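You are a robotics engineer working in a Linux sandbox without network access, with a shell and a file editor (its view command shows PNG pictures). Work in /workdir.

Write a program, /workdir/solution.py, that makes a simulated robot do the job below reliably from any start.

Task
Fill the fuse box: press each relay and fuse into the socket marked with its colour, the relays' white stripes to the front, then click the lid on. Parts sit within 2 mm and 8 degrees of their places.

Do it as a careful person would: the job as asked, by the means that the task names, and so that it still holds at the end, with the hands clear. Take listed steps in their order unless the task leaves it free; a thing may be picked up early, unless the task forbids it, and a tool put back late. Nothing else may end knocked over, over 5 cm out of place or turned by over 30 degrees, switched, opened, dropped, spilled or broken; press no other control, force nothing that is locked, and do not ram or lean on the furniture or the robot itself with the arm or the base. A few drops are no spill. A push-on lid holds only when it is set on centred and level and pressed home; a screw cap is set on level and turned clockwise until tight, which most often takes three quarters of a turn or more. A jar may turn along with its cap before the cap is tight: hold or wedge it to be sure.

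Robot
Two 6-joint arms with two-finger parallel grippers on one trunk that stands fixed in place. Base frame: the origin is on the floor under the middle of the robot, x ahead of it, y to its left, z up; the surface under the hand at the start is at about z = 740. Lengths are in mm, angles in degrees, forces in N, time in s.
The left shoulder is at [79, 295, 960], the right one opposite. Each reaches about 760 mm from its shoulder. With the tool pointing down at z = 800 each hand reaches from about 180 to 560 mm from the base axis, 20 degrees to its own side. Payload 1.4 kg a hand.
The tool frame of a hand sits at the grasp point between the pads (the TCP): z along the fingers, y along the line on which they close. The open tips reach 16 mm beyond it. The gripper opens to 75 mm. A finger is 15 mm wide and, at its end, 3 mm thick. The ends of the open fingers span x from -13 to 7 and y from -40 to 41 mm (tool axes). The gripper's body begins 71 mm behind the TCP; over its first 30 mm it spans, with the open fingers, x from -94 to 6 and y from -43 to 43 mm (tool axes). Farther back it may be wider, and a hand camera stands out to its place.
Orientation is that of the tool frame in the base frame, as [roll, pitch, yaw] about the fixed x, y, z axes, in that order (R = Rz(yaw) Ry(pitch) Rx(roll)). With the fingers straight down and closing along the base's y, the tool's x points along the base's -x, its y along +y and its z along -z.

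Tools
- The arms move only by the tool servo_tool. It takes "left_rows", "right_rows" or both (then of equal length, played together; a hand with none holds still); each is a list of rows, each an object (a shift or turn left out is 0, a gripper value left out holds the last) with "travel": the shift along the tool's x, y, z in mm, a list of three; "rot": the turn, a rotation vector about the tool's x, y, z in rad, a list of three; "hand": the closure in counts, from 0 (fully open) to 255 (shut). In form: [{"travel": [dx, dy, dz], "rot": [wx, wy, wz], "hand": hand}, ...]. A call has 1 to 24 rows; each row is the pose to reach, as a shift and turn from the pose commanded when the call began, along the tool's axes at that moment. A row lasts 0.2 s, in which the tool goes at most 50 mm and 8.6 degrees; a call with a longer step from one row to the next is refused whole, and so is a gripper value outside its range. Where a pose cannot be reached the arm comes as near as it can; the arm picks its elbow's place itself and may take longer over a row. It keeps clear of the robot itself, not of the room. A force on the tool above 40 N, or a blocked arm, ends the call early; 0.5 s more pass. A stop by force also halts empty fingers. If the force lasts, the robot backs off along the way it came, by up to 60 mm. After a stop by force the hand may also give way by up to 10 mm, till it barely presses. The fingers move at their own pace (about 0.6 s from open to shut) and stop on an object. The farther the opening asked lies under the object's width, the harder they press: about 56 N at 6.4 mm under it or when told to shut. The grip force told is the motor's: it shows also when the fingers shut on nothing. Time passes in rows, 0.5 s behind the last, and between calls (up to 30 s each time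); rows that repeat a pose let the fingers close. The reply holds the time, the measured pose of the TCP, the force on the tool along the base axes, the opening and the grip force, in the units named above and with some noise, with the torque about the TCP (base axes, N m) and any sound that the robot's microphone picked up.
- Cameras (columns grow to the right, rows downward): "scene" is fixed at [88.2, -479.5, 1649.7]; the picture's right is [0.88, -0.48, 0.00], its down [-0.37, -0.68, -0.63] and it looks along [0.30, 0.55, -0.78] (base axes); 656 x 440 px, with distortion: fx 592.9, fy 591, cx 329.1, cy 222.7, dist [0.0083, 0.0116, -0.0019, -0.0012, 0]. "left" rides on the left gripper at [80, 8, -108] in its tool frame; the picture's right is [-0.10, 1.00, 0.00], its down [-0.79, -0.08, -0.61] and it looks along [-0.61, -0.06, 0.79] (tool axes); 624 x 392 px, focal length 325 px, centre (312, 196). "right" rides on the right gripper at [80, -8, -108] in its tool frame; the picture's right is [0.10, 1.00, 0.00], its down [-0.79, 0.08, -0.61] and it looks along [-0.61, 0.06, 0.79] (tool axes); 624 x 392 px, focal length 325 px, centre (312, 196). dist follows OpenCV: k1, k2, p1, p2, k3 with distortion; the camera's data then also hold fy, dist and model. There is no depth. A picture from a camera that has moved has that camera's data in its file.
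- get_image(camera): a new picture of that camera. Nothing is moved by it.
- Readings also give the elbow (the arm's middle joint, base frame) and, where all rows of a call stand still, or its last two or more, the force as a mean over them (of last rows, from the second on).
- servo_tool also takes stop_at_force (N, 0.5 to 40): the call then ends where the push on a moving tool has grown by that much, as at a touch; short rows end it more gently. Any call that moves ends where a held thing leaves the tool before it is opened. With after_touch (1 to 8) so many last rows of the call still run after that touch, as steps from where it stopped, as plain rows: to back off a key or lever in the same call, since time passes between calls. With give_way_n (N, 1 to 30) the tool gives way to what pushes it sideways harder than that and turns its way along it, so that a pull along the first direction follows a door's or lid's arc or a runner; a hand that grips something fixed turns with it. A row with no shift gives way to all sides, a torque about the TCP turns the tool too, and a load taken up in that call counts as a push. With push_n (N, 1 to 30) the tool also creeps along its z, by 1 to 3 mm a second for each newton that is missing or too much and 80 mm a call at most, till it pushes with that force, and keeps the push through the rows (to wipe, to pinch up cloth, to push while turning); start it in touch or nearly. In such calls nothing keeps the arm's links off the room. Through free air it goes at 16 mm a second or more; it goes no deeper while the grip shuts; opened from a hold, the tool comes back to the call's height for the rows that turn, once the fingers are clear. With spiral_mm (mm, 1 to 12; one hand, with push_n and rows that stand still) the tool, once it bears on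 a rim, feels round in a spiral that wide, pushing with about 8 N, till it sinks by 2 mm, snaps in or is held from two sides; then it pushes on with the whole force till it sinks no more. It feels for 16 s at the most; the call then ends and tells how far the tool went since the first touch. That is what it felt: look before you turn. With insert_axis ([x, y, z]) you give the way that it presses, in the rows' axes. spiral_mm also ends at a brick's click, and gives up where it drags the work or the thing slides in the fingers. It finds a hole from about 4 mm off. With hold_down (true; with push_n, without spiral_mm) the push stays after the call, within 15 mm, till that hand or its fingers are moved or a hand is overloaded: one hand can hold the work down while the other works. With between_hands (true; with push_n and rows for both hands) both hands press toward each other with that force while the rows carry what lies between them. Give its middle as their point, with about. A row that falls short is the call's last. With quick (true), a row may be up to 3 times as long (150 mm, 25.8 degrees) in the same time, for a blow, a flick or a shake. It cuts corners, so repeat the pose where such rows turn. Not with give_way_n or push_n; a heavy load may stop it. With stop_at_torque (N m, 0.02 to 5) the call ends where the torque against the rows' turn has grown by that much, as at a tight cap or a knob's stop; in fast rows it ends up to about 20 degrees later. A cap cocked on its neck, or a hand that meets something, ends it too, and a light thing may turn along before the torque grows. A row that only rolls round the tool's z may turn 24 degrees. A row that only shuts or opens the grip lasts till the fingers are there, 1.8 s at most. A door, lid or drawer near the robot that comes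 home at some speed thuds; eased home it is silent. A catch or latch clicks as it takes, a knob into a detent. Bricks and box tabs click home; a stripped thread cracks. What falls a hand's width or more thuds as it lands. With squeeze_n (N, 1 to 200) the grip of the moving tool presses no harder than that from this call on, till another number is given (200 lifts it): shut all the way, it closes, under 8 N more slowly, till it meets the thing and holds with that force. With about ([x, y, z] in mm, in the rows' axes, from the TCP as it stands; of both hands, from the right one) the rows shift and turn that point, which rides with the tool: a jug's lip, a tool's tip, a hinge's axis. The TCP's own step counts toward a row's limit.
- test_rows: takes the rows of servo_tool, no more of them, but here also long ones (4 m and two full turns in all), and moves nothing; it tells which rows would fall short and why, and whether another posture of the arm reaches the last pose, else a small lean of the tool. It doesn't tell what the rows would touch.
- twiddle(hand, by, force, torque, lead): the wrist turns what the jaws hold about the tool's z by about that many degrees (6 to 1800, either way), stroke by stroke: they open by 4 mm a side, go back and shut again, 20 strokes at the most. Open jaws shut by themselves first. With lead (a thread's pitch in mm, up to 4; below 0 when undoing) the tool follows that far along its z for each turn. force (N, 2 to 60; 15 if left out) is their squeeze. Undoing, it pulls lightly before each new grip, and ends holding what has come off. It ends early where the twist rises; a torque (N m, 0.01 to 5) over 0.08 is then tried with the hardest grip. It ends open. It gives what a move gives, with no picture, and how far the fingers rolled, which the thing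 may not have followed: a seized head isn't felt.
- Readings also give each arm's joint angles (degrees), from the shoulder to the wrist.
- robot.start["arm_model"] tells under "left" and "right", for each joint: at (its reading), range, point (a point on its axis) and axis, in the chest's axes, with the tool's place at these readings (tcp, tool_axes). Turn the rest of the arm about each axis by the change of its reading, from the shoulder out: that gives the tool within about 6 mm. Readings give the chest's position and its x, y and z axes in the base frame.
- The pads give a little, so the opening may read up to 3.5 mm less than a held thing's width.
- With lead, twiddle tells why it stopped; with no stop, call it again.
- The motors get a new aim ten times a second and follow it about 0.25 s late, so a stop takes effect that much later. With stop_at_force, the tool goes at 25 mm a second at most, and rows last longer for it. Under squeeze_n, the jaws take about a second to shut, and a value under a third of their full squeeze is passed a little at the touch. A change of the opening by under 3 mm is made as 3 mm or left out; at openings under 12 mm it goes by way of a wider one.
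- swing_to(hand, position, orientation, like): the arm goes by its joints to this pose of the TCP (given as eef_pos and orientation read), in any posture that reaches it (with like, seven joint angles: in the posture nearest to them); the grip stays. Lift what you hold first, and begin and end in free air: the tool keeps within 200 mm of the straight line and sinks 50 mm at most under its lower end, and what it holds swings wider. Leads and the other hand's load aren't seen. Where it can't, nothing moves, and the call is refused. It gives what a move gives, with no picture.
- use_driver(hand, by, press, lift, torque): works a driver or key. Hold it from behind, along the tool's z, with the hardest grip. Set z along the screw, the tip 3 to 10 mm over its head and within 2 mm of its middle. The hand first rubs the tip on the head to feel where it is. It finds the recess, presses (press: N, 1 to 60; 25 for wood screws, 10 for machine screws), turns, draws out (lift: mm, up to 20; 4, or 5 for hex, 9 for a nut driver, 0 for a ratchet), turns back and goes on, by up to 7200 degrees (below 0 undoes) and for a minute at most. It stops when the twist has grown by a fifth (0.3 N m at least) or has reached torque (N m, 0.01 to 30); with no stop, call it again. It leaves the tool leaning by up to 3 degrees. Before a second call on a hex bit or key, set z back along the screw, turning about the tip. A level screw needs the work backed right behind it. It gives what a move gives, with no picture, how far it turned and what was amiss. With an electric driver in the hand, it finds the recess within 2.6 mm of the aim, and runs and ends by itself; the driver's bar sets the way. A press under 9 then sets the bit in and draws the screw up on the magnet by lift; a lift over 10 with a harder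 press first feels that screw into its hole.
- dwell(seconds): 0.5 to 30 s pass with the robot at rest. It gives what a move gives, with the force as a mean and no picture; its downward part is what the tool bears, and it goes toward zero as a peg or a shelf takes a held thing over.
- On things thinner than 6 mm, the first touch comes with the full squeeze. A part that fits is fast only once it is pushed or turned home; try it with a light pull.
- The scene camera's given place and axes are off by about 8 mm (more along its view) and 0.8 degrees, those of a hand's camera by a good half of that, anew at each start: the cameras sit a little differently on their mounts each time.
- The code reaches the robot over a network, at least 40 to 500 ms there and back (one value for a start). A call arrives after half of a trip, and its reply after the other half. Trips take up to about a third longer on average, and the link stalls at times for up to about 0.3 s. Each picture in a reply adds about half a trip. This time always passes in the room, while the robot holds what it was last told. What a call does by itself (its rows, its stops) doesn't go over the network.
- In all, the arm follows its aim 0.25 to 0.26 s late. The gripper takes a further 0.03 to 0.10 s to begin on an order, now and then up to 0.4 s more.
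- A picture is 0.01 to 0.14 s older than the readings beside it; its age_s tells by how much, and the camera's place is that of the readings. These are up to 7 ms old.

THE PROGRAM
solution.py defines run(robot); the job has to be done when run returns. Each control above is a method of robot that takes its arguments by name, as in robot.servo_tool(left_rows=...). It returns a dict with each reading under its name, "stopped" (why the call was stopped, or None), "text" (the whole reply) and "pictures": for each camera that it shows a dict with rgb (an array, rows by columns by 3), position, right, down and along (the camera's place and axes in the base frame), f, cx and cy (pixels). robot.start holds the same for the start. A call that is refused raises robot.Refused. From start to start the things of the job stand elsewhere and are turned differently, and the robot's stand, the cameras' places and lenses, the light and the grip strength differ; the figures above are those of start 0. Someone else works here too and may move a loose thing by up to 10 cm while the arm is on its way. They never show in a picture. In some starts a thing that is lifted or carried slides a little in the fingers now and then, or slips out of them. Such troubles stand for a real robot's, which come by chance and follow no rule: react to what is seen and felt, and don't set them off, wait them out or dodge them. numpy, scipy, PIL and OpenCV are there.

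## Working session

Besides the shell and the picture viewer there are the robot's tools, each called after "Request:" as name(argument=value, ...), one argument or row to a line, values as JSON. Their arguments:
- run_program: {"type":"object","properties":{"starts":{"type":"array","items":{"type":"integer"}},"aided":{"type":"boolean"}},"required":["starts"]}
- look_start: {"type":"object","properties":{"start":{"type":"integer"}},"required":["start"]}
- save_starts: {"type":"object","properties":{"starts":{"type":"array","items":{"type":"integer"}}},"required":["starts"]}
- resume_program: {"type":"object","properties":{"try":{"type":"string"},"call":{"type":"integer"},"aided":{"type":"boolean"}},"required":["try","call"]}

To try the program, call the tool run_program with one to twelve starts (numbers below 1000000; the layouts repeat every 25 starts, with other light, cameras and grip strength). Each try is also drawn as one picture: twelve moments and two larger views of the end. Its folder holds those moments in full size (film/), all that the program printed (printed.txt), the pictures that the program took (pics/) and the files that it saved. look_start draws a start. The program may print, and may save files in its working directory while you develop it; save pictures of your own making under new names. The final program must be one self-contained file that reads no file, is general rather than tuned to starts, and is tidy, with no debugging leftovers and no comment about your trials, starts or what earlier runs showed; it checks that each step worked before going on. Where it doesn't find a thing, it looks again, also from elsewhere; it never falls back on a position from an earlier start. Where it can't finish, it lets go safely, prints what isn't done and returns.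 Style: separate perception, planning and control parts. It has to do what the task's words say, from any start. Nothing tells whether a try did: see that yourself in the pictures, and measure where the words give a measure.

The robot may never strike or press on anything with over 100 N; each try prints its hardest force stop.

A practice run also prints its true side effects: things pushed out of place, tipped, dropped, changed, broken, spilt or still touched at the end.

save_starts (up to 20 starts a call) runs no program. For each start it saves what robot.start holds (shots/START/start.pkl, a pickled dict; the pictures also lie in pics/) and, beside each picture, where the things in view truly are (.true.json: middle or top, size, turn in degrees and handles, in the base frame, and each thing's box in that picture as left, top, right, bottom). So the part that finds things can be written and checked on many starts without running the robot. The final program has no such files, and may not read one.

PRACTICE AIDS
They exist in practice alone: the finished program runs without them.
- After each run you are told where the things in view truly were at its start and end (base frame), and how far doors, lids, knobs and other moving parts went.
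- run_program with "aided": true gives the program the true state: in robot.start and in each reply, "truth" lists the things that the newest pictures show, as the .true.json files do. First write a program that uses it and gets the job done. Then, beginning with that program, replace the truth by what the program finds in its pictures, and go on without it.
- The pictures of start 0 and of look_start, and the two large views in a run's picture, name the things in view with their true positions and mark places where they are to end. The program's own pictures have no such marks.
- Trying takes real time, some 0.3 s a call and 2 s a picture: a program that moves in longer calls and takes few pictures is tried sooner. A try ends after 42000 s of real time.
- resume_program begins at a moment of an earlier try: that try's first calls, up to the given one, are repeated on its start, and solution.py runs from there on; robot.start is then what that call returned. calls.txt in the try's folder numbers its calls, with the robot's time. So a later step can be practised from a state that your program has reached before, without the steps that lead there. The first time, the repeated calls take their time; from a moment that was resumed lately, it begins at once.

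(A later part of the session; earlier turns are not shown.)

```bash
cd /workdir; ls; ls src dev keep keep/src015; wc -l src/*.py
```

```text
__pycache__
dev
keep
pics
runs
shots
solution.py
src
start0
view
dev:
bundle.py
dbg.py
dig.py
e1.py
e2.py
e3.py
ent.py
head.py
kin.py
lib.py
mk.sh
mm.py
mont.py
mont2.py
t1.py
t10.py
t11.py
t12.py
t13.py
t14.py
t15.py
t16.py
t17.py
t18.py
t19.py
t2.py
t20.py
t21.py
t22.py
t23.py
t24.py
t25.py
t26.py
t27.py
t28.py
t29.py
t3.py
t30.py
t31.py
t32.py
t33.py
t4.py
t5.py
t6.py
t7.py
t8.py
t9.py
x0.py
x1.py
x1h.py
x2.py
x3.py
x4.py
x5.py
z_push.py

keep:
src015

keep/src015:
a_geometry.py
b_shapes.py
c_vision.py
d_camera.py
e_colours.py
f_things.py
k_plan.py
m_arm.py
p_skills.py
y_run.py

src:
a_geometry.py
b_shapes.py
c_vision.py
d_camera.py
e_colours.py
f_things.py
k_plan.py
m_arm.py
p_skills.py
y_run.py
   70 src/a_geometry.py
  165 src/b_shapes.py
  270 src/c_vision.py
   47 src/d_camera.py
   86 src/e_colours.py
  133 src/f_things.py
  108 src/k_plan.py
  156 src/m_arm.py
  221 src/p_skills.py
   16 src/y_run.py
 1272 total
```

```bash
cd /workdir; cat src/a_geometry.py src/b_shapes.py src/k_plan.py src/m_arm.py
```

```text
"""Fill a fuse box with relays and fuses, then click its lid on."""
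import cv2
import numpy as np
from scipy.ndimage import maximum_filter
from scipy.spatial.transform import Rotation

# ======================================================================================
# Geometry. Lengths are in mm, angles in degrees; a pose is a 4x4 matrix.
# A thing's own frame has x to its rear, y to its left and z up.
# ======================================================================================

X, Y, Z = np.eye(3)
POINTING_DOWN = np.diag([-1.0, 1.0, -1.0])


def pose(place=(0, 0, 0), turn=np.eye(3)):
    matrix = np.eye(4)
    matrix[:3, :3], matrix[:3, 3] = turn, place
    return matrix


def turn_about(vector):
    return Rotation.from_rotvec(vector, degrees=True).as_matrix()


def turn_vector(matrix):
    return Rotation.from_matrix(matrix[:3, :3]).as_rotvec(degrees=True)


def inverse(matrix):
    back = matrix[:3, :3].T
    return pose(-back @ matrix[:3, 3], back)


def apply(matrix, points):
    return np.asarray(points, float) @ matrix[:3, :3].T + matrix[:3, 3]


def shifted(matrix, shift):
    """The same pose, moved along the base axes."""
    return pose(shift) @ matrix


def level_pose(place, yaw):
    return pose(place, turn_about(Z * yaw))


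def yaw_of(matrix):
    return np.degrees(np.arctan2(matrix[1, 0] - matrix[0, 1], matrix[0, 0] + matrix[1, 1]))


def difference(first, second):
    """Shift and turn vector, along the base axes, that lead from one pose to another."""
    return second[:3, 3] - first[:3, 3], turn_vector(second[:3, :3] @ first[:3, :3].T)


def unit(vectors):
    return vectors / (np.linalg.norm(vectors, axis=-1, keepdims=True) + 1e-9)


def hand_pose(place, yaw, lean):
    """The tool with its fingers down, leaning forward by lean, and its camera toward the front."""
    return pose(place, turn_about(Z * yaw) @ turn_about(-Y * lean) @ POINTING_DOWN)


def between(first, second, share):
    shift, turn = difference(first, second)
    return pose(first[:3, 3] + share * shift, turn_about(share * turn) @ first[:3, :3])


# ======================================================================================
# Perception: what the things look like
# ======================================================================================

BENCH_Z = 740.0
PAINT = {
    "orange": (240, 115, 35), "yellow": (235, 200, 30), "green": (35, 175, 75),
    "red": (215, 30, 35), "blue": (35, 105, 220), "purple": (115, 55, 175),
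    "grey": (150, 150, 150), "black": (45, 45, 45), "white": (230, 230, 230),
    "wood": (160, 134, 96), "holder": (108, 108, 108), "box": (58, 58, 58),
    "socket": (112, 112, 116), "handle": (60, 60, 64), "print": (170, 170, 170),
    "some fuse": (220, 110, 35), "some relay": (110, 105, 115), "clear": (146, 128, 104),
}
BRIGHTER = np.ones(3) / np.sqrt(3)
ANY_CONTRAST = np.zeros(3)
CORNER_SIGNS = np.array([(a, b, c) for a in (-1, 1) for b in (-1, 1) for c in (-1, 1)])


def contrast_of(colour):
    """The direction in colour space in which a paint stands out from dull surroundings."""
    chroma = np.array(PAINT[colour], float) - np.mean(PAINT[colour])
    if colour == "clear":
        return unit(np.array([-1.0, 0.0, 1.0]))
    if colour.startswith("some") or np.linalg.norm(chroma) < 50:
        return ANY_CONTRAST
    return unit(chroma)


class Block:
    """A box with rounded edges, set in its shape's frame by a pose.

    creases: edges between two seen faces show too. joined: the top (1) or bottom (-1) edges don't show.
    """

    def __init__(self, place, size, colour, radius=0.0, creases=False, joined=0, weight=1.0):
        self.pose = pose(place)
        self.half = np.array(size, float) / 2
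        self.colour, self.radius, self.creases, self.joined, self.weight = colour, radius, creases, joined, weight

    def corners(self, margin=0.0):
        return apply(self.pose, CORNER_SIGNS * (self.half + margin))

    def faces(self, eye):
        """Outline and paint of each face that is turned to the eye."""
        local = apply(inverse(self.pose), eye)
        for axis in range(3):
            if abs(local[axis]) > self.half[axis]:
                side = CORNER_SIGNS[:, axis] == np.sign(local[axis])
                shade = 0.65 + 0.35 * abs(self.pose[2, axis])
                yield self.corners()[side][[0, 1, 3, 2]], np.array(PAINT[self.colour]) * shade

    def lines(self, eye):
        """The edges seen from the eye: ends, outward direction, radius, contrast, weight."""
        local, core = apply(inverse(self.pose), eye), self.half - self.radius
        for along in range(3):
            a, b = (along + 1) % 3, (along + 2) % 3
            for signs in ((-1, -1), (-1, 1), (1, -1), (1, 1)):
                seen = [s * local[k] > self.half[k] for s, k in zip(signs, (a, b))]
                out = np.zeros(3)
                out[[a, b]] = signs
                if not any(seen) or (all(seen) and not self.creases) or out[2] * self.joined > 0:
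                    continue
                reach = np.eye(3)[along] * core[along]
                ends = apply(self.pose, [out * core - reach, out * core + reach])
                contrast = ANY_CONTRAST if all(seen) else contrast_of(self.colour)
                yield ends, self.pose[:3, :3] @ out, self.radius, contrast, self.weight

    def hides(self, eye, points, margin):
        """Which points lie behind this block, grown by the margin."""
        back = inverse(self.pose)
        start = apply(back, eye)
        ray = apply(back, points) - start + 1e-9
        low, high = (-self.half - margin - start) / ray, (self.half + margin - start) / ray
        enter, leave = np.minimum(low, high).max(1), np.maximum(low, high).min(1)
        return (enter < leave) & (leave > 0) & (enter < 1 - (2 * margin + 2) / np.linalg.norm(ray, axis=1))


class Mark:
    """A printed rectangle on a face; sides names its clean edges: front, rear, left, right."""

    def __init__(self, place, size, colour, sides="frlr", weight=1.0):
        self.pose = pose(place)
        self.half = np.array([size[0], size[1], 0.0]) / 2
        self.colour, self.sides, self.weight = colour, sides, weight

    def faces(self, eye):
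        if apply(inverse(self.pose), eye)[2] > 0:
            yield apply(self.pose, CORNER_SIGNS[[0, 2, 6, 4]] * self.half), np.array(PAINT[self.colour])

    def lines(self, eye):
        if unit(apply(inverse(self.pose), eye))[2] < 0.1:
            return
        for flag, out, along in zip(self.sides, (-X, X, Y, -Y), (Y, Y, X, X)):
            if flag != "-":
                ends = apply(self.pose, [(out - along) * self.half, (out + along) * self.half])
                yield ends, self.pose[:3, :3] @ out, 0.0, BRIGHTER, self.weight


def placed(pieces, where):
    """Fresh pieces of a part, moved to their place in a larger shape."""
    for piece in pieces:
        piece.pose = where @ piece.pose
    return pieces


class Relay:
    """A part's origin is the middle of its body's underside; its pins reach below that."""
    name, colours = "relay", ("black", "grey", "purple")
    length, width, height, pins = 28.0, 28.0, 26.0, 12.0

    @staticmethod
    def pieces(colour, close=False):
        return [Block((0, 0, 13), (27.8, 27.8, 26), colour, radius=1.5),
                Mark((-9.7, 0, 26), (5.35, 22.4), "white"),
                Mark((5, 0, 26), (12, 17), "print" if colour == "grey" else "socket", sides="----")]


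class Fuse:
    name, colours = "fuse", ("yellow", "green", "orange", "red", "blue")
    length, width, height, pins = 30.0, 9.0, 22.0, 12.0

    @staticmethod
    def pieces(colour, close=False):
        return [Block((0, 0, 9.25), (28.4, 8.1, 18.5), colour, radius=0.5, joined=1),
                Block((0, 0, 20.1), (29.9, 9.2, 3.2), "some fuse", radius=0.5, creases=close, joined=0 if close else -1)]


HOLDER_HEIGHT = 20.0
HOLDER_SIZE = {Relay: (104, 160), Fuse: (106, 170)}
HOLDER_SLOTS = {Relay: [(-29, 58), (-29, 0), (-29, -58), (29, 29), (29, -29)],
                Fuse: [(x, y) for x in (-29, 29) for y in (69, 23, -23, -69)]}
BOX_HEIGHT = 36.0
SOCKETS = {Relay: [(31.5, 100.0 - 50 * i) for i in range(5)],
           Fuse: [(-22.55, 30.48 * (3.5 - i)) for i in range(8)]}
LABEL_X = {Relay: 4.4, Fuse: -44.7}


def holder_pieces(kind):
    """A holder's origin is the middle of its top."""
    return [Block((0, 0, -HOLDER_HEIGHT / 2), (*HOLDER_SIZE[kind], HOLDER_HEIGHT), "holder", creases=True)]


def box_pieces():
    """The box's origin is the middle of its printed top."""
    pieces = [Block((-1, 0, -BOX_HEIGHT / 2), (116, 254, BOX_HEIGHT), "box", weight=0)]
    for x, y in SOCKETS[Fuse]:
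        pieces += [Mark((x, y, 0), (31.3, 11.5), "socket", sides="-rlr"),
                   Mark((LABEL_X[Fuse], y, 0), (10.4, 24.5), "some fuse")]
    for x, y in SOCKETS[Relay]:
        pieces += [Mark((x, y, 0), (30.6, 30.6), "socket", sides="-rlr"),
                   Mark((14.1, y, 0), (4.2, 22.5), "white"),
                   Mark((LABEL_X[Relay], y, 0), (10.9, 40.6), "print", sides="f-lr", weight=0.5)]
    return pieces



LID_HEIGHT = 45.0
HANDLE = np.array([15.5, 66.0, 21.7])


def lid_pieces():
    """The lid's origin is the middle of its clear top, under the handle."""
    return [Block((0, 0, -LID_HEIGHT / 2), (125.3, 266, LID_HEIGHT), "clear", radius=2.0, weight=0.5),
            Block((0, 0, HANDLE[2] / 2), HANDLE, "handle", radius=2.0)]

# ======================================================================================
# Planning
# ======================================================================================

TRAVEL_Z = 860.0
LEANS = (20, 24, 28, 32, 36)
ROOM = 36.0


def at_height(tool, z):
    return shifted(tool, Z * (z - tool[2, 3]))


def grasp_of(kind, lean):
    """The tool in a part's frame: the fingertips end a little above its underside."""
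    return hand_pose((0, 0, 22.5 if kind is Relay else 21.5), 0, lean)


def lid_grasp(lean):
    """The tool in the lid's frame: the fingertips are on the ends of the handle."""
    return hand_pose((-5, 0, 19.5), 0, lean)


def room_at(arm, tools, height=TRAVEL_Z):
    """The least joint margin at these poses and on the way up from them."""
    return min(arm.margin(each) for tool in tools for each in (tool, at_height(tool, height)))


def choose_lean(arm, places, grasp, leans=LEANS, height=TRAVEL_Z):
    """The most upright hand that has room at all the places, else the one with the most room; and that room."""
    options = []
    for lean in leans:
        room = room_at(arm, [place @ grasp(lean) for place in places], height)
        if room >= ROOM:
            return lean, room
        options.append((room, lean))
    return max(options)[::-1]


def viewpoint(arm, target, distance=300.0):
    """A pose from which a point shows clear of the fingers; None where the arm reaches none."""
    out = target - arm.linkage.points[0]
    ahead = arm.mount[:3, 3] + distance * turn_about(-Y * 21) @ Z
    for lean in (0, 10, 20, 30, 38):
        for share in (0, 0.5, 1):
            turn = hand_pose((0, 0, 0), share * np.degrees(np.arctan2(out[1], out[0])), lean)
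            tool = shifted(turn, target - apply(turn, ahead))
            if tool[2, 3] >= TRAVEL_Z and arm.margin(tool) > 12:
                return tool
    return None


def search_targets(arm, near):
    """Points to look at for a thing: where it is expected, around there, then all the bench on that arm's side."""
    side = 1 if arm.side == "left" else -1
    bench = [np.array([x, side * y, near[2]]) for x in (380, 560) for y in (0, 200, 400)]
    around = [near + shift for shift in (0 * X, 70 * side * Y, -50 * X, -70 * side * Y, 50 * X)]
    return around[:2] + sorted(around[2:] + bench, key=lambda point: np.linalg.norm(point - near))


class Carry:
    """One arm takes a part from a seat to a socket."""

    def __init__(self, arm, source, socket):
        self.arm, self.source, self.socket = arm, source, socket
        self.lean, self.room = choose_lean(arm, [source.pose(arm), socket.pose(arm, 0)],
                                           lambda lean: grasp_of(source.kind, lean))

    @property
    def ease(self):
        return min(self.room, ROOM) - 0.3 * self.lean


def best_carry(arms, source, socket):
    return max((Carry(arm, source, socket) for arm in arms), key=lambda carry: carry.ease)


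def plan_part(arms, box, source, socket):
    """The carries that bring a part to its socket: one, or two by way of a free socket that both arms reach."""
    direct = best_carry(arms, source, socket)
    if direct.room >= ROOM - 6:
        return [direct]
    stops = [seat for seat in box.seats if seat.kind is socket.kind and not seat.holds and seat is not socket]
    stops = sorted(stops, key=lambda seat: abs(seat.pose(arms[0])[1, 3]))[:2]
    routes = [[direct]] + [[best_carry(arms, source, stop), best_carry(arms, stop, socket)] for stop in stops]
    route = max(routes, key=lambda carries: min(carry.ease for carry in carries))
    return route if min(carry.room for carry in route) > 8 else None


def plan_next(arms, box, holders):
    """The next carry, or None. Parts that rest in the box come first, then those that must change hands."""
    for seat in box.seats:
        if seat.holds and not seat.done:
            sockets = [seat] if seat.holds == seat.label else \
                [other for other in box.seats if other.label == seat.holds and other.kind is seat.kind and not other.holds]
            carries = [best_carry(arms, seat, socket) for socket in sockets]
            return max(carries, key=lambda carry: (carry.room > 8, abs(carry.socket.pose(carry.arm)[1, 3])), default=None)
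    for holder in holders:
        kind = holder.seats[0].kind
        sockets = [seat for seat in box.seats if seat.kind is kind and not seat.holds]
        for socket in sorted(sockets, key=lambda seat: -abs(seat.pose(arms[0])[1, 3] - holder.latest[1, 3])):
            for source in holder.seats:
                route = source.holds == socket.label and plan_part(arms, box, source, socket)
                if route:
                    return route[0]
    return None


# ======================================================================================
# Control: one arm with its gripper and camera
# ======================================================================================

WRIST = np.array([-44.0, 0.0, -186.0])
FULL_GAP = 75.0


def rows_between(first, second, pace, turn_pace):
    shift, turn = difference(first, second)
    return max(np.linalg.norm(shift) / pace, np.linalg.norm(turn) / turn_pace, 1e-6)


class Linkage:
    """The arm's joints, to tell which poses it reaches."""
    JOINTS = [0, 1, 3, 4, 5, 6]

    def __init__(self, start, side):
        model, chest = start["arm_model"][side], np.array(start["chest position"])
        self.rest, self.limits = np.array(model["at"])[self.JOINTS], np.array(model["range"])[self.JOINTS]
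        self.points, self.axes = np.array(model["point"])[self.JOINTS] + chest, unit(np.array(model["axis"])[self.JOINTS])
        self.tool = pose(model["tcp"] + chest, Rotation.from_matrix(np.array(model["tool_axes"]).T).as_matrix())

    def forward(self, angles):
        """The tool's pose and how it changes with each joint."""
        chain, points, axes = np.eye(4), [], []
        turns = turn_about(self.axes * (angles - self.rest)[:, None])
        for point, axis, turn in zip(self.points, self.axes, turns):
            points.append(apply(chain, point))
            axes.append(chain[:3, :3] @ axis)
            chain = chain @ pose(point - turn @ point, turn)
        tool = chain @ self.tool
        return tool, np.c_[np.radians(np.cross(axes, tool[:3, 3] - points)), axes].T

    def angles(self, goal):
        """Joint angles that reach a pose, or None."""
        angles, scale = self.rest.copy(), np.array([1, 1, 1, 3, 3, 3])
        for _ in range(30):
            tool, jacobian = self.forward(angles)
            error, jacobian = np.concatenate(difference(tool, goal)) * scale, jacobian * scale[:, None]
            if np.linalg.norm(error) < 0.05:
                return angles
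            change = np.linalg.solve(jacobian.T @ jacobian + 0.01 * np.eye(6), jacobian.T @ error)
            angles += change * min(1, 25 / np.abs(change).max())
        return None

    def margin(self, goal):
        """Degrees left to the nearest joint limit at a pose; below 0 where it isn't reached."""
        angles = self.angles(goal)
        return -90.0 if angles is None else min((angles - self.limits[:, 0]).min(), (self.limits[:, 1] - angles).min())


class Arm:
    """Poses here are believed ones: the readings, turned about the wrist by the sag seen in pictures."""

    def __init__(self, robot, side):
        self.robot, self.side = robot, side
        self.linkage = Linkage(robot.start, side)
        self.sag, self.clicked = 2.0 * Y, False
        self.take(robot.start)
        self.trim()
        picture = robot.start["pictures"][side]
        self.balance = colour_balance(picture)
        view = View(picture, self.balance)
        self.told_mount, self.mount_fits = inverse(self.read) @ view.told, []
        self.calibrate(view)

    def calibrate(self, view):
        """Find the camera's place on the hand; the best of the first few pictures counts."""
        self.mount_fits.append(fit_fingers(view, self.told_mount, self.gap))
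        self.mount = inverse(best_of(self.mount_fits).seen)

    def take(self, reply):
        self.reply = reply
        self.clicked |= any(word in str(reply.get("heard")) for word in ("snap", "click"))
        turn = Rotation.from_euler("xyz", reply[self.side + "_orientation"], degrees=True).as_matrix()
        self.read = pose(reply[self.side + "_eef_pos"], turn)
        self.gap, self.force = reply[self.side + "_finger_gap"], np.array(reply[self.side + "_ft_force"])

    def heading(self, tool):
        """The turn about the vertical from the base's x to the arm's plane."""
        out = apply(tool, WRIST) - self.linkage.points[0]
        return turn_about(Z * np.degrees(np.arctan2(out[1], out[0])))

    def sagged(self, tool, sign):
        wrist, turn = apply(tool, WRIST), turn_about(sign * self.heading(tool) @ self.sag)
        return pose(wrist - turn @ wrist, turn) @ tool

    @property
    def tool(self):
        return self.sagged(self.read, 1)

    @property
    def goal(self):
        return self.sagged(self.aim, 1)

    @property
    def camera(self):
        return self.tool @ self.mount

    def margin(self, goal):
        return self.linkage.margin(self.sagged(goal, -1))

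    def level_by(self, seen):
        """Learn the sag from the seen pose of a thing that is known to be level."""
        for _ in range(2):
            up = (self.camera @ seen)[:3, 2]
            self.sag += self.heading(self.read).T @ np.degrees(np.cross(up, Z))

    def look(self):
        view = View(self.robot.get_image(camera=self.side)["pictures"][self.side], self.balance)
        if len(self.mount_fits) < 4 and self.gap > FULL_GAP - 2:
            self.calibrate(view)
        cover_hand(view, self.mount, self.gap)
        return view

    def trim(self):
        """Take the command's present lead over the readings as the one to keep."""
        self.aim = self.read

    def play(self, goals, gap=None, **options):
        """Go through poses, a row each, or more where one would be too long."""
        corners, poses = [self.aim] + [self.sagged(goal, -1) for goal in goals], []
        for last, corner in zip(corners, corners[1:]):
            count = int(rows_between(last, corner, 48, 8.2)) + 1
            poses += [between(last, corner, (row + 1) / count) for row in range(count)]
        for first in range(0, len(poses), 24):
            steps = [inverse(self.aim) @ row for row in poses[first:first + 24]]
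            rows = [{"travel": step[:3, 3].tolist(), "rot": np.radians(turn_vector(step)).tolist()} for step in steps]
            if gap is not None:
                for row in rows:
                    row["hand"] = int(round(np.clip(254 * (1 - gap / FULL_GAP), 0, 255))) if gap else 255
            self.take(self.robot.servo_tool(**{self.side + "_rows": rows}, **options))
            self.aim = self.aim @ steps[-1]
            if self.reply["stopped"]:
                self.trim()
                break
        return self.reply

    def move(self, *goals, pace=35.0, gap=None, settle=1, **options):
        """Go in straight lines through the goals, at most pace mm a row, and ease into the last."""
        corners = [self.goal, *goals]
        lengths = [rows_between(last, corner, pace, 6.5) for last, corner in zip(corners, corners[1:])]
        marks = np.r_[0, np.cumsum(lengths)]
        count = int(np.ceil(marks[-1])) + 2
        speeds = np.minimum(np.minimum(0.5 * np.arange(1, count + 1), 0.25 * 2.0 ** np.arange(count)[::-1]), 1)
        poses = []
        for way in np.cumsum(speeds) / speeds.sum() * marks[-1]:
            leg = min(np.searchsorted(marks, way), len(lengths)) - 1
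            poses.append(between(corners[leg], corners[leg + 1], (way - marks[leg]) / lengths[leg]))
        return self.play(poses + poses[-1:] * settle, gap, **options)

    def grip(self, gap, **options):
        return self.play([self.goal] * 2, gap, **options)
```

```bash
cd /workdir; cat src/p_skills.py src/y_run.py
```

```text
# ======================================================================================
# Control: the steps of the job
# ======================================================================================

ENTRY_TILT = 8.0
ENTRY_OFFSETS = (2.5, 2.5, 4.5, 0.5, 2.5, 6.5, -1.5, 3.5, 1.5, 8.5, -3.5, 2.5)


class Setback(Exception):
    """A step didn't work."""


class Worker:
    def __init__(self, robot):
        self.arms = [Arm(robot, "left"), Arm(robot, "right")]
        self.box, self.holders, self.lid = make_box(), [make_holder(Relay), make_holder(Fuse)], make_lid()

    def arm_near(self, place):
        return self.arms[int(place[1, 3] < 0)]

    def travel(self, arm, goal, gap=None, height=TRAVEL_Z):
        """Rise, cross over everything and come down to the goal, with the other hand out of the way."""
        for other in self.arms:
            if other is not arm and abs(other.goal[1, 3] - goal[1, 3]) < 330:
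                self.park(other)
        start = arm.goal
        if np.linalg.norm((goal - start)[:2, 3]) < 12:
            return arm.move(goal, gap=gap)
        return arm.move(at_height(start, max(start[2, 3], height)), at_height(goal, max(goal[2, 3], height)), goal, gap=gap)

    def park(self, arm):
        rest = hand_pose((330, 360 if arm.side == "left" else -360, 930), 0, 10)
        arm.move(at_height(arm.goal, max(arm.goal[2, 3], TRAVEL_Z)), rest)

    def find(self, thing, arms=None, read=None):
        """Look for a thing from one place after another, till it is found and read has all it needs."""
        first = self.arm_near(thing.latest)
        for arm in arms or sorted(self.arms, key=lambda arm: arm is not first):
            found, targets = None, search_targets(arm, thing.pose(arm)[:3, 3])
            while targets:
                target = targets.pop(0)
                tool = viewpoint(arm, target)
                if tool is None:
                    continue
                self.travel(arm, tool)
                view = arm.look()
                fit = thing.sight(arm, view, span=160 + np.linalg.norm(target - thing.pose(arm)[:3, 3]))
                if fit and (read is None or read(thing, view, fit)):
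                    return
                if fit and not found:
                    found, targets = fit, search_targets(arm, thing.pose(arm)[:3, 3])
        raise Setback(f"the {thing.name} wasn't found")

    def survey(self):
        for arm in self.arms:
            self.find(self.box, [arm], read_labels if arm is self.arms[-1] else None)
        for holder in self.holders:
            self.find(holder, read=read_slots)

    # Taking hold

    def take(self, arm, thing, local, grasp, width):
        """Close in on something that sits in a thing, looking twice on the way, and grip it; gives its grip."""
        thing.attend(arm)
        for height in (60, 26):
            before = thing.pose(arm) @ local @ grasp
            self.travel(arm, shifted(before, Z * height), gap=min(width + 16, FULL_GAP))
            if not thing.sight(arm, arm.look()):
                self.find(thing, [arm])
            arm.trim()
            if np.linalg.norm((thing.pose(arm) @ local @ grasp - before)[:3, 3]) > height / 2.5:
                raise Setback(f"the {thing.name} has moved")
        goal = thing.pose(arm) @ local @ grasp
        arm.move(goal, pace=12)
        if arm.tool[2, 3] - goal[2, 3] < 6:
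            arm.grip(0)
            if abs(arm.gap - width + 1) < 3:
                return inverse(arm.tool) @ thing.pose(arm) @ local
        self.let_go(arm, width)
        raise Setback(f"the fingers missed at the {thing.name}")

    def let_go(self, arm, width, height=45):
        arm.grip(min(width + 15, FULL_GAP))
        arm.move(shifted(arm.goal, Z * height), pace=14)

    def watch(self, arm, load):
        """A picture with the load found and masked in it."""
        if arm.gap < load.width - 4:
            raise Setback("it slipped out of the fingers")
        view = arm.look()
        load.track(arm, view)
        return view

    def line_up(self, arm, load):
        """See the load and the box in one picture, so that the next move sets one right to the other."""
        if not self.box.sight(arm, self.watch(arm, load), span=40):
            raise Setback("the fuse box doesn't show")
        arm.trim()

    def held_in_box(self, arm, load):
        """The load's pose in the box's frame, while it bears on the box."""
        fit = self.box.fit(arm, self.watch(arm, load), span=0)
        return inverse(fit.seen) @ inverse(arm.mount) @ load.grip if fit else None

    def press(self, arm, travel):
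        """Push straight down, harder and harder, on something that is travel short of home, till it clicks."""
        home = shifted(arm.goal, Z * (arm.tool[2, 3] - arm.goal[2, 3] - travel))
        for depth in range(12, 48, 5):
            if arm.clicked:
                break
            if arm.move(shifted(home, -Z * depth), pace=4, settle=0)["stopped"] or arm.force[2] > 33:
                break
        arm.move(home, pace=8, settle=0)
        return arm.clicked

    # Relays and fuses

    def enter(self, arm, load, socket):
        """Set the front pins down behind their holes, then draw them in while the part comes upright."""
        toe = pose((-0.4 * socket.kind.length, 0, -socket.kind.pins))

        def tool(depth, back=0.0, tilt=0.0):
            place = socket.pose(arm, 0) @ pose(toe[:3, 3] * X + (back, 0, -depth), turn_about(-Y * tilt))
            return load.tool_for(place @ inverse(toe))

        self.box.attend(arm)
        self.travel(arm, tool(-26, 16, ENTRY_TILT))
        self.line_up(arm, load)
        for back in ENTRY_OFFSETS:
            arm.move(tool(-20, back + 13, ENTRY_TILT), tool(-8, back + 5, ENTRY_TILT), pace=8)
            self.line_up(arm, load)
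            arm.clicked = False
            glide = [(-6, 3.7), (-4, 2.5), (-2, 1.2), (0, 0), (1, -0.7), (1.5, -1.5), (2, -2.5), (2, -3.5), (2, -4.5), (2, -5.5), (2, -6), (2, -6)]
            right = [tool(2.5 + 2.5 * share, back - 6 + 3 * share ** 2, ENTRY_TILT - (ENTRY_TILT + 1) * share)
                     for share in (0.2, 0.4, 0.6, 0.8, 1, 1)]
            arm.play([tool(depth, back + x, ENTRY_TILT) for depth, x in glide] + right + [tool(6, back - 2.5)] * 2)
            place = self.held_in_box(arm, load)
            if place is not None and place[2, 3] < 9.8:
                return place[2, 3]
            arm.move(tool(-4, back - 2.5), pace=5, settle=0)
        raise Setback(f"the part doesn't go into {socket}")

    def check_seat(self, arm, socket):
        """Measure how far the part in a socket stands above home; it is fast if it clicked and is down."""
        view = arm.look()
        fit = self.box.sight(arm, view, span=40, without=socket)
        if not fit:
            return
        pieces = socket.kind.pieces(socket.holds)
        part = best_of(Fit(view, pieces, fit.seen @ socket.local(rise), (0.6, 0.6, 2, 1.5, 1.5, 1.5), reaches=(5, 3, 2))
                       for rise in (0, 4, LOOSE_RISE))
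        if part.support > 0.55:
            rise = (inverse(fit.seen) @ part.seen)[2, 3]
            socket.fast &= rise < 4
            socket.rise = 0.0 if socket.fast else max(rise, 0)

    def push_home(self, arm, socket, lean):
        """Press on a part's top with the shut fingers."""
        grasp = hand_pose((0, 0, 0), 0, lean)
        touch = shifted(grasp, Z * socket.kind.height - apply(grasp, FINGER_OUTLINE[3]) * (1, 0, 1))
        self.box.attend(arm)
        for height in (40, 12):
            self.travel(arm, shifted(socket.pose(arm) @ touch, Z * height), gap=0)
            self.box.sight(arm, arm.look(), span=40)
            arm.trim()
        arm.move(socket.pose(arm) @ touch, pace=5)
        arm.clicked = False
        socket.fast = self.press(arm, socket.rise)
        arm.move(shifted(arm.goal, Z * 20), shifted(arm.goal, Z * 30), pace=14, gap=socket.kind.width + 15)
        self.check_seat(arm, socket)

    def carry(self, carry):
        arm, source, socket = carry.arm, carry.source, carry.socket
        kind, colour = source.kind, source.holds
        grip = self.take(arm, source.thing, source.local(), grasp_of(kind, carry.lean), kind.width)
        load = Load(kind.pieces(colour, close=True), kind.width, grip)
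        source.holds, source.rise = None, 0.0
        arm.move(shifted(arm.goal, Z * 22), pace=9, settle=0)
        socket.rise = self.enter(arm, load, socket)
        socket.holds = colour
        clearance = apply(inverse(load.grip), FINGER_OUTLINE[3])[2]
        socket.fast = colour == socket.label and clearance > 1 and self.press(arm, socket.rise)
        self.let_go(arm, kind.width)
        self.check_seat(arm, socket)
        if colour == socket.label and not socket.fast:
            self.push_home(arm, socket, carry.lean)

    # The lid

    def close_lid(self):
        self.find(self.lid)
        seat = pose((-1, 0, LID_ON))
        height = self.box.latest[2, 3] + Relay.height + LID_HEIGHT + 35
        options = [(choose_lean(arm, [self.lid.pose(arm), self.box.pose(arm) @ seat], lid_grasp, (26, 30, 34, 38, 42, 46), height), arm)
                   for arm in self.arms]
        (lean, _), arm = max(options, key=lambda option: option[0][1])
        load = Load(lid_pieces(), HANDLE[1], self.take(arm, self.lid, np.eye(4), lid_grasp(lean), HANDLE[1]))

        def tool(above):
            return load.tool_for(shifted(self.box.pose(arm) @ seat, Z * above))

        rim = LID_HEIGHT - LID_ON
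        arm.move(shifted(arm.goal, Z * 20), pace=9, settle=0)
        self.box.attend(arm)
        self.travel(arm, tool(rim + 36), height=height)
        self.line_up(arm, load)
        arm.move(tool(rim + 8), pace=10)
        self.line_up(arm, load)
        arm.move(tool(0), pace=3)
        self.held_in_box(arm, load)
        arm.clicked = False
        done = self.press(arm, 1.5)
        self.held_in_box(arm, load)
        self.let_go(arm, HANDLE[1])
        arm.look()
        return done


LID_ON = 35.8


def run(robot):
    worker = Worker(robot)
    worker.survey()
    setbacks = 0
    while setbacks < 6:
        carry = plan_next(worker.arms, worker.box, worker.holders)
        if carry is None:
            break
        try:
            worker.carry(carry)
        except Setback as setback:
            print(setback)
            setbacks += 1
    worker.close_lid()
    for arm in worker.arms:
        worker.park(arm)
```

```bash
cd /workdir; cat src/c_vision.py src/d_camera.py
```

```text
# ======================================================================================
# Perception: finding a shape in a picture and fitting its pose
# ======================================================================================

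def colour_balance(picture):
    """Gains for red, green and blue that give the bench its usual colour."""
    rgb = picture["rgb"].reshape(-1, 3).astype(float)
    red, green, blue = rgb.T
    wood = (red > 1.07 * green) & (green > 1.12 * blue) & (red < 2.3 * blue) & (red > 60)
    return np.array(PAINT["wood"]) / np.median(rgb[wood], axis=0) if wood.mean() > 0.02 else np.ones(3)


class View:
    """One picture. told is the camera's pose by the readings; covered marks useless pixels."""

    def __init__(self, picture, balance=np.ones(3)):
        self.rgb = np.minimum(picture["rgb"] * balance, 255 * balance.min()).astype(np.float32)
        self.focal = np.array([picture["f"], picture.get("fy", picture["f"])])
        self.centre = np.array([picture["cx"], picture["cy"]]) - 0.5
        self.distortion = np.array(picture.get("dist", np.zeros(5)), float)
        axes = np.array([picture["right"], picture["down"], picture["along"]]).T
        self.told = pose(picture["position"], Rotation.from_matrix(axes).as_matrix())
        self.covered = np.zeros(self.rgb.shape[:2], np.uint8)

    def pixels(self, points):
        """Where points given in the camera's frame show."""
        flat = points[..., :2] / np.maximum(points[..., 2:], 1e-3)
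        if self.distortion.any():
            k1, k2, p1, p2, k3 = self.distortion
            x, y = np.clip(flat[..., 0], -2, 2), np.clip(flat[..., 1], -2, 2)
            r2 = x * x + y * y
            gain = 1 + r2 * (k1 + r2 * (k2 + r2 * k3))
            flat = np.stack([x * gain + 2 * p1 * x * y + p2 * (r2 + 2 * x * x),
                             y * gain + 2 * p2 * x * y + p1 * (r2 + 2 * y * y)], -1)
        return np.clip(flat * self.focal + self.centre, -5000, 5000)

    def colours(self, pixels, image=None):
        """The picture's values at a two-dimensional array of pixels."""
        image = self.rgb if image is None else image
        return cv2.remap(image, pixels.astype(np.float32), None, cv2.INTER_CUBIC, borderMode=cv2.BORDER_REPLICATE)

    def usable(self, pixels):
        rows, columns = self.covered.shape
        u, v = np.round(pixels[..., 0]).astype(int), np.round(pixels[..., 1]).astype(int)
        inside = (u >= 3) & (u < columns - 3) & (v >= 3) & (v < rows - 3)
        return inside & (self.covered[np.clip(v, 0, rows - 1), np.clip(u, 0, columns - 1)] == 0)

    def cover(self, points, margin=3):
        """Mark the hull of points in the camera's frame as useless."""
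        hull = cv2.convexHull(np.round(self.pixels(points)).astype(np.int32))
        cv2.fillConvexPoly(self.covered, hull, 1)
        cv2.polylines(self.covered, [hull], True, 1, 2 * margin + 1)


class EdgePoints:
    """Points along the edges of a shape that show in a view."""
    SPACING = 3.0

    def __init__(self, view, pieces, seen):
        eye = inverse(seen)[:3, 3]
        rows = []
        for owner, piece in enumerate(pieces):
            for ends, out, radius, contrast, weight in piece.lines(eye) if piece.weight else ():
                length = np.linalg.norm(np.diff(view.pixels(apply(seen, ends)), axis=0))
                if length < 4:
                    continue
                count = int(min((length - 4) / self.SPACING + 1, 60))
                share = (2 + (length - 4) * (np.arange(count) + 0.5) / count) / length
                points = ends[0] + share[:, None] * (ends[1] - ends[0])
                along = unit(ends[1] - ends[0])
                across = unit(np.cross(along, ends[0] - eye))
                across *= np.sign(across @ out)
                rest = np.r_[across, along, contrast, weight, owner]
                rows.append(np.c_[points + radius * across, np.tile(rest, (count, 1))])
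        table = np.vstack(rows) if rows else np.zeros((0, 14))
        in_camera = apply(seen, table[:, :3])
        keep = view.usable(view.pixels(in_camera)) & (in_camera[:, 2] > 20)
        for owner, piece in enumerate(pieces):
            if isinstance(piece, Block):
                keep &= ~piece.hides(eye, table[:, :3], 1.0) | (table[:, 13] == owner) | self.rests_on(piece, table)
        table = table[keep]
        self.points, self.across, self.along = table[:, :3], table[:, 3:6], table[:, 6:9]
        self.contrast, self.weight, self.owner = table[:, 9:12], table[:, 12], table[:, 13].astype(int)

    @staticmethod
    def rests_on(block, table):
        return apply(inverse(block.pose), table[:, :3])[:, 2] > block.half[2] - 0.7

    def normals(self, view, seen):
        """Each point's pixel and the outward direction there."""
        at = view.pixels(apply(seen, self.points))
        normal = unit(view.pixels(apply(seen, self.points + 0.1 * self.along)) - at)[:, ::-1] * (1, -1)
        outward = view.pixels(apply(seen, self.points + 0.1 * self.across)) - at
        return at, normal * np.sign((outward * normal).sum(1))[:, None]

    def search(self, view, seen, reach):
        """For each point: the nearby edge in the picture, its normal, and how clear it is."""
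        at, normal = self.normals(view, seen)
        tangent = normal[:, ::-1] * (1, -1)
        steps = np.arange(-2 * reach - 4, 2 * reach + 5) / 2
        line = at[:, None] + steps[None, :, None] * normal[:, None]
        profile = sum(view.colours(line + side * tangent[:, None]) for side in (-1.5, -0.5, 0.5, 1.5)) / 4
        slope = (profile[:, :-4] + profile[:, 1:-3] - profile[:, 3:-1] - profile[:, 4:]) / 3
        steps = steps[2:-2]
        directed = self.contrast.any(1)[:, None]
        response = np.where(directed, np.einsum("nsc,nc->ns", slope, self.contrast), np.linalg.norm(slope, axis=2))
        middle = response[:, 1:-1]
        peak = (middle >= response[:, :-2]) & (middle > response[:, 2:]) & (middle > 0)
        merit = peak * np.sqrt(np.maximum(middle, 0)) * np.exp(-0.5 * (steps[1:-1] / (0.8 * reach)) ** 2)
        best, each = merit.argmax(1) + 1, np.arange(len(at))
        before, top, after = (response[each, best + k] for k in (-1, 0, 1))
        offset = steps[best] + 0.25 * (before - after) / np.minimum(before - 2 * top + after, -1e-6)
        clear = np.clip((top - 2.5) / 8, 0, 1) * (merit.max(1) > 0)
        return at + np.clip(offset, -reach - 1, reach + 1)[:, None] * normal, normal, clear


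class Fit:
    """A shape's pose in the camera's frame, fitted to the edges in a view.

    freedom is how far the pose may be off the guess along and about the shape's x, y and z.
    support is the share of edge points that were found, count how many that is; strain is the squared
    distance from the guess in units of freedom.
    """
    SCATTER = 1.0

    def __init__(self, view, pieces, guess, freedom, reaches=(7, 5, 3, 2, 2), start=np.eye(4)):
        self.seen, self.support, self.count, self.strain = guess @ start, 0.0, 0, 0.0
        stiffness = np.diag(1 / np.array(freedom, float) ** 2)
        for reach in reaches:
            self.edges = EdgePoints(view, pieces, self.seen)
            if len(self.edges.points) < 6:
                self.support, self.count = 0.0, 0
                return
            targets, normals, clear = self.edges.search(view, self.seen, reach)
            for tolerance in (reach, reach / 2, reach / 3.5):
                errors = self.step(view, targets, normals, clear, tolerance, guess, stiffness)
            self.found = (np.abs(errors) < 0.9) & (clear > 0.15)
            self.support, self.count = self.found.mean(), int(self.found.sum())
        off = inverse(guess) @ self.seen
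        self.strain = np.sum((np.r_[off[:3, 3], turn_vector(off)] / freedom) ** 2)

    def step(self, view, targets, normals, clear, tolerance, guess, stiffness):
        points = self.edges.points
        in_camera = apply(self.seen, points)
        errors = ((targets - view.pixels(in_camera)) * normals).sum(1)
        scaled = normals * view.focal / in_camera[:, 2:]
        push = np.c_[scaled, -(scaled * in_camera[:, :2]).sum(1) / in_camera[:, 2]] @ self.seen[:3, :3]
        jacobian = np.c_[push, np.cross(points, push) * np.pi / 180]
        weights = self.edges.weight * clear / (1 + (errors / tolerance) ** 2) ** 2 / self.SCATTER ** 2
        off = inverse(guess) @ self.seen
        self.information = jacobian.T @ (jacobian * weights[:, None]) + stiffness
        pull = jacobian.T @ (errors * weights) - stiffness @ np.r_[off[:3, 3], turn_vector(off)]
        change = np.linalg.solve(self.information, pull)
        self.seen = self.seen @ pose(change[:3], turn_about(change[3:]))
        return errors - jacobian @ change


def likely_poses(view, pieces, guess, span, turns=((0, 0, 0),), count=4):
    """The poses, shifted by up to span along the shape's axes, at which most of its edges meet contrast."""
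    smooth = cv2.GaussianBlur(view.rgb, (0, 0), 1.5)
    slopes = [cv2.Sobel(smooth, cv2.CV_32F, 1 - k, k, scale=1 / 8) for k in (0, 1)]
    peaks = []
    for turn in turns:
        seen = guess @ pose(turn=turn_about(turn))
        edges = EdgePoints(view, pieces, seen)
        if len(edges.points) < 6:
            continue
        some = slice(None, None, len(edges.points) // 150 + 1)
        step = max(3.5 * np.median(apply(seen, edges.points)[:, 2]) / view.focal[0], max(span) / 12)
        grid = np.stack(np.meshgrid(*(np.arange(-(s // step), s // step + 1) * step for s in span), indexing="ij"), -1)
        pixels = view.pixels(apply(seen, edges.points[some]) + (grid.reshape(-1, 1, 3) @ guess[:3, :3].T))
        normal, contrast = edges.normals(view, seen)[1][some], edges.contrast[some]
        slope = -sum(view.colours(pixels, slopes[k]) * normal[:, k:k + 1] for k in (0, 1))
        response = np.where(contrast.any(1), (slope * contrast).sum(2), np.linalg.norm(slope, axis=2))
        scores = np.sqrt(np.clip(response, 0, 16)).mean(1).reshape(grid.shape[:3])
        for at in map(tuple, np.argwhere(scores == maximum_filter(scores, 3))):
            peaks.append((scores[at], guess @ pose(grid[at], turn_about(turn))))
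    return [place for _, place in sorted(peaks, key=lambda peak: -peak[0])[:count]]


def best_of(fits):
    return max(fits, key=lambda fit: fit.count * fit.support ** 2, default=None)


def align(view, pieces, guess, span, freedom, turns=((0, 0, 0),), enough=0.88):
    """Fit a shape at a guess; where that fails, at the likeliest poses around it."""
    fit = Fit(view, pieces, guess, freedom)
    if fit.support >= enough:
        return fit
    return best_of([fit] + [Fit(view, pieces, start, freedom) for start in likely_poses(view, pieces, guess, span, turns)])


def tint(rgb):
    """A colour without its brightness."""
    rgb = np.asarray(rgb, np.float32) + 4
    return rgb / rgb.sum(-1, keepdims=True)


def shades(image):
    """How much like wood, how grey and how bright each pixel is; shadows change only the last."""
    near = [np.exp(-((tint(image) - tint(PAINT[name])) ** 2).sum(-1) / 0.065 ** 2) for name in ("wood", "white")]
    return 100 * np.dstack([*near, 0.6 * np.log(image.max(2) + 20.0)]).astype(np.float32)


def draw_flat(pieces, eye, half, cell):
    """A shape on the bench as it shows from the eye on the level plane through its origin."""
    fine = 3
    size = (2 * np.array(half) + 1) * fine
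    canvas = np.full((*size, 3), PAINT["wood"], np.uint8)
    order = sorted(pieces, key=lambda piece: (piece.pose[2, 3] + piece.half[2] > 1,
                                              isinstance(piece, Mark), -np.linalg.norm(piece.pose[:3, 3] - eye)))
    for piece in order:
        for outline, paint in piece.faces(eye):
            flat = eye[:2] + (outline[:, :2] - eye[:2]) * (eye[2] / (eye[2] - outline[:, 2:]))
            corners = (flat / cell * fine + (size - 1) / 2)[:, ::-1]
            cv2.fillConvexPoly(canvas, np.round(corners * 16).astype(np.int32), paint.tolist(), shift=4)
    return cv2.resize(shades(canvas), None, fx=1 / fine, fy=1 / fine, interpolation=cv2.INTER_AREA)


def likeness(image, valid, template):
    """Correlation of a template with the valid part of an image, lowered where little is valid."""
    def slide(picture, kernel):
        return cv2.matchTemplate(np.ascontiguousarray(picture), np.ascontiguousarray(kernel), cv2.TM_CCORR)

    ones = np.ones(template.shape[:2], np.float32)
    template = template - template.mean((0, 1))
    image = (image - image[valid > 0].mean(0)) * valid[..., None]
    count = slide(valid, ones) + 1e-3
    cross, image_spread = slide(image, template), slide((image ** 2).sum(2), ones)
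    template_spread = slide(valid, (template ** 2).sum(2))
    for channel in range(image.shape[2]):
        image_sum, template_sum = slide(image[..., channel], ones), slide(valid, template[..., channel])
        cross -= image_sum * template_sum / count
        image_spread -= image_sum ** 2 / count
        template_spread -= template_sum ** 2 / count
    score = cross / np.sqrt(np.maximum(image_spread, 30 * count) * np.maximum(template_spread, 30 * count))
    return score * np.sqrt(np.minimum(count / (0.6 * ones.size), 1))


def search_bench(view, camera, pieces, guess, span, turns, cell):
    """The likeliest level poses of a shape within span of a guess, tried at some turns; best first."""
    corners = np.vstack([piece.corners() for piece in pieces if isinstance(piece, Block)])
    half = np.ceil((np.abs(corners[:, :2]).max(0) + 14) / cell).astype(int)
    wide = half + int(np.ceil(span / cell))
    grid = np.dstack(np.meshgrid(*(np.arange(-n, n + 1) * cell for n in wide), [0.0], indexing="ij"))
    distance = np.linalg.norm(camera[:3, 3] - guess[:3, 3])
    smooth = cv2.GaussianBlur(shades(view.rgb), (0, 0), max(0.5 * cell * view.focal[0] / distance, 0.5))
    peaks = []
    for turn in turns:
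        frame = guess @ level_pose((0, 0, 0), turn)
        in_camera = apply(inverse(camera) @ frame, grid)
        pixels = view.pixels(in_camera)
        valid = (view.usable(pixels) & (in_camera[..., 2] > 20)).astype(np.float32)
        if valid.sum() < 100:
            continue
        template = draw_flat(pieces, apply(inverse(frame), camera[:3, 3]), half, cell)
        scores = likeness(view.colours(pixels, smooth), valid, cv2.GaussianBlur(template, (0, 0), 0.6))
        for at in np.argwhere((scores == cv2.dilate(scores, np.ones((5, 5)))) & (scores > 0.3)):
            peaks.append((scores[tuple(at)], frame @ pose((*((at - wide + half) * cell), 0))))
    return [place for _, place in sorted(peaks, key=lambda peak: -peak[0])]


def locate(view, camera, pieces, guess, span, turns, cell=3.0):
    """The best fit of a level shape near a guess, or None."""
    freedom = (15, 15, 15, 4, 4, 6)
    fit = best_of(Fit(view, pieces, inverse(camera) @ place, freedom, reaches=(12, 9, 7, 5, 3, 2, 2))
                  for place in search_bench(view, camera, pieces, guess, span, turns, cell)[:6])
    return fit and align(view, pieces, fit.seen, (15, 15, 15), freedom)


# ======================================================================================
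# Perception: the hand's own place in its camera
# ======================================================================================

# A finger's outline in the tool frame, y counted outward from its pad: down its back, round the tip, up its far edge.
FINGER_OUTLINE = np.array([(6.1, 20.8, -43.5), (6.0, 7.7, -11.6), (5.8, 3.0, 15.3), (6.5, 0.3, 16.0),
                           (-5.0, 0.1, 16.1), (-18.0, 0.2, 2.1), (-36.5, 1.4, -18.9)])
FINGER_BACKS = [[(6.5, 0, 16), (6, 3, 16), (6, 7.7, -11.6), (6, 0, -11.6)],
                [(6, 0, -11.6), (6, 7.7, -11.6), (6, 25, -52), (6, 25, -66), (6, 0, -66)]]
FINGER_PAD = [(6.5, 0, 16), (-5, 0, 16), (-18, 0, 2), (-65, 1, -50), (6, 0, -66)]
CROSSBAR = [(10, -75, -61), (10, 75, -61), (10, 75, -100), (10, -75, -100)]


class Edge:
    """A single edge of an outline."""
    weight = 1.0

    def __init__(self, ends, out):
        self.ends, self.out = ends, out

    def lines(self, eye):
        yield self.ends, self.out, 0.0, ANY_CONTRAST, self.weight


def on_finger(points, sign, gap):
    return (np.array(points, float) + Y * gap / 2) * (1, sign, 1)


def fit_fingers(view, mount, gap):
    """The tool frame as the camera really sees it, found from the outline of the fingers."""
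    pieces = []
    for sign in (-1, 1):
        outline = on_finger(FINGER_OUTLINE, sign, gap)
        pieces += [Edge(outline[i:i + 2], out) for i, out in enumerate([sign * Y] * 2 + [X + Z] + [-sign * Y] * 3)]
    return align(view, pieces, inverse(mount), (14, 14, 16), (5, 5, 5, 0.01, 0.01, 0.01), enough=1.1)


def cover_hand(view, mount, gap, pads=True):
    """Mask the gripper in a view; without the pads, what lies between them stays in sight."""
    view.covered[:] = 0
    seen = inverse(mount)
    view.cover(apply(seen, CROSSBAR))
    for sign in (-1, 1):
        for outline in FINGER_BACKS + [FINGER_PAD] * pads:
            view.cover(apply(seen, on_finger(outline, sign, gap)), margin=3 * pads)
```

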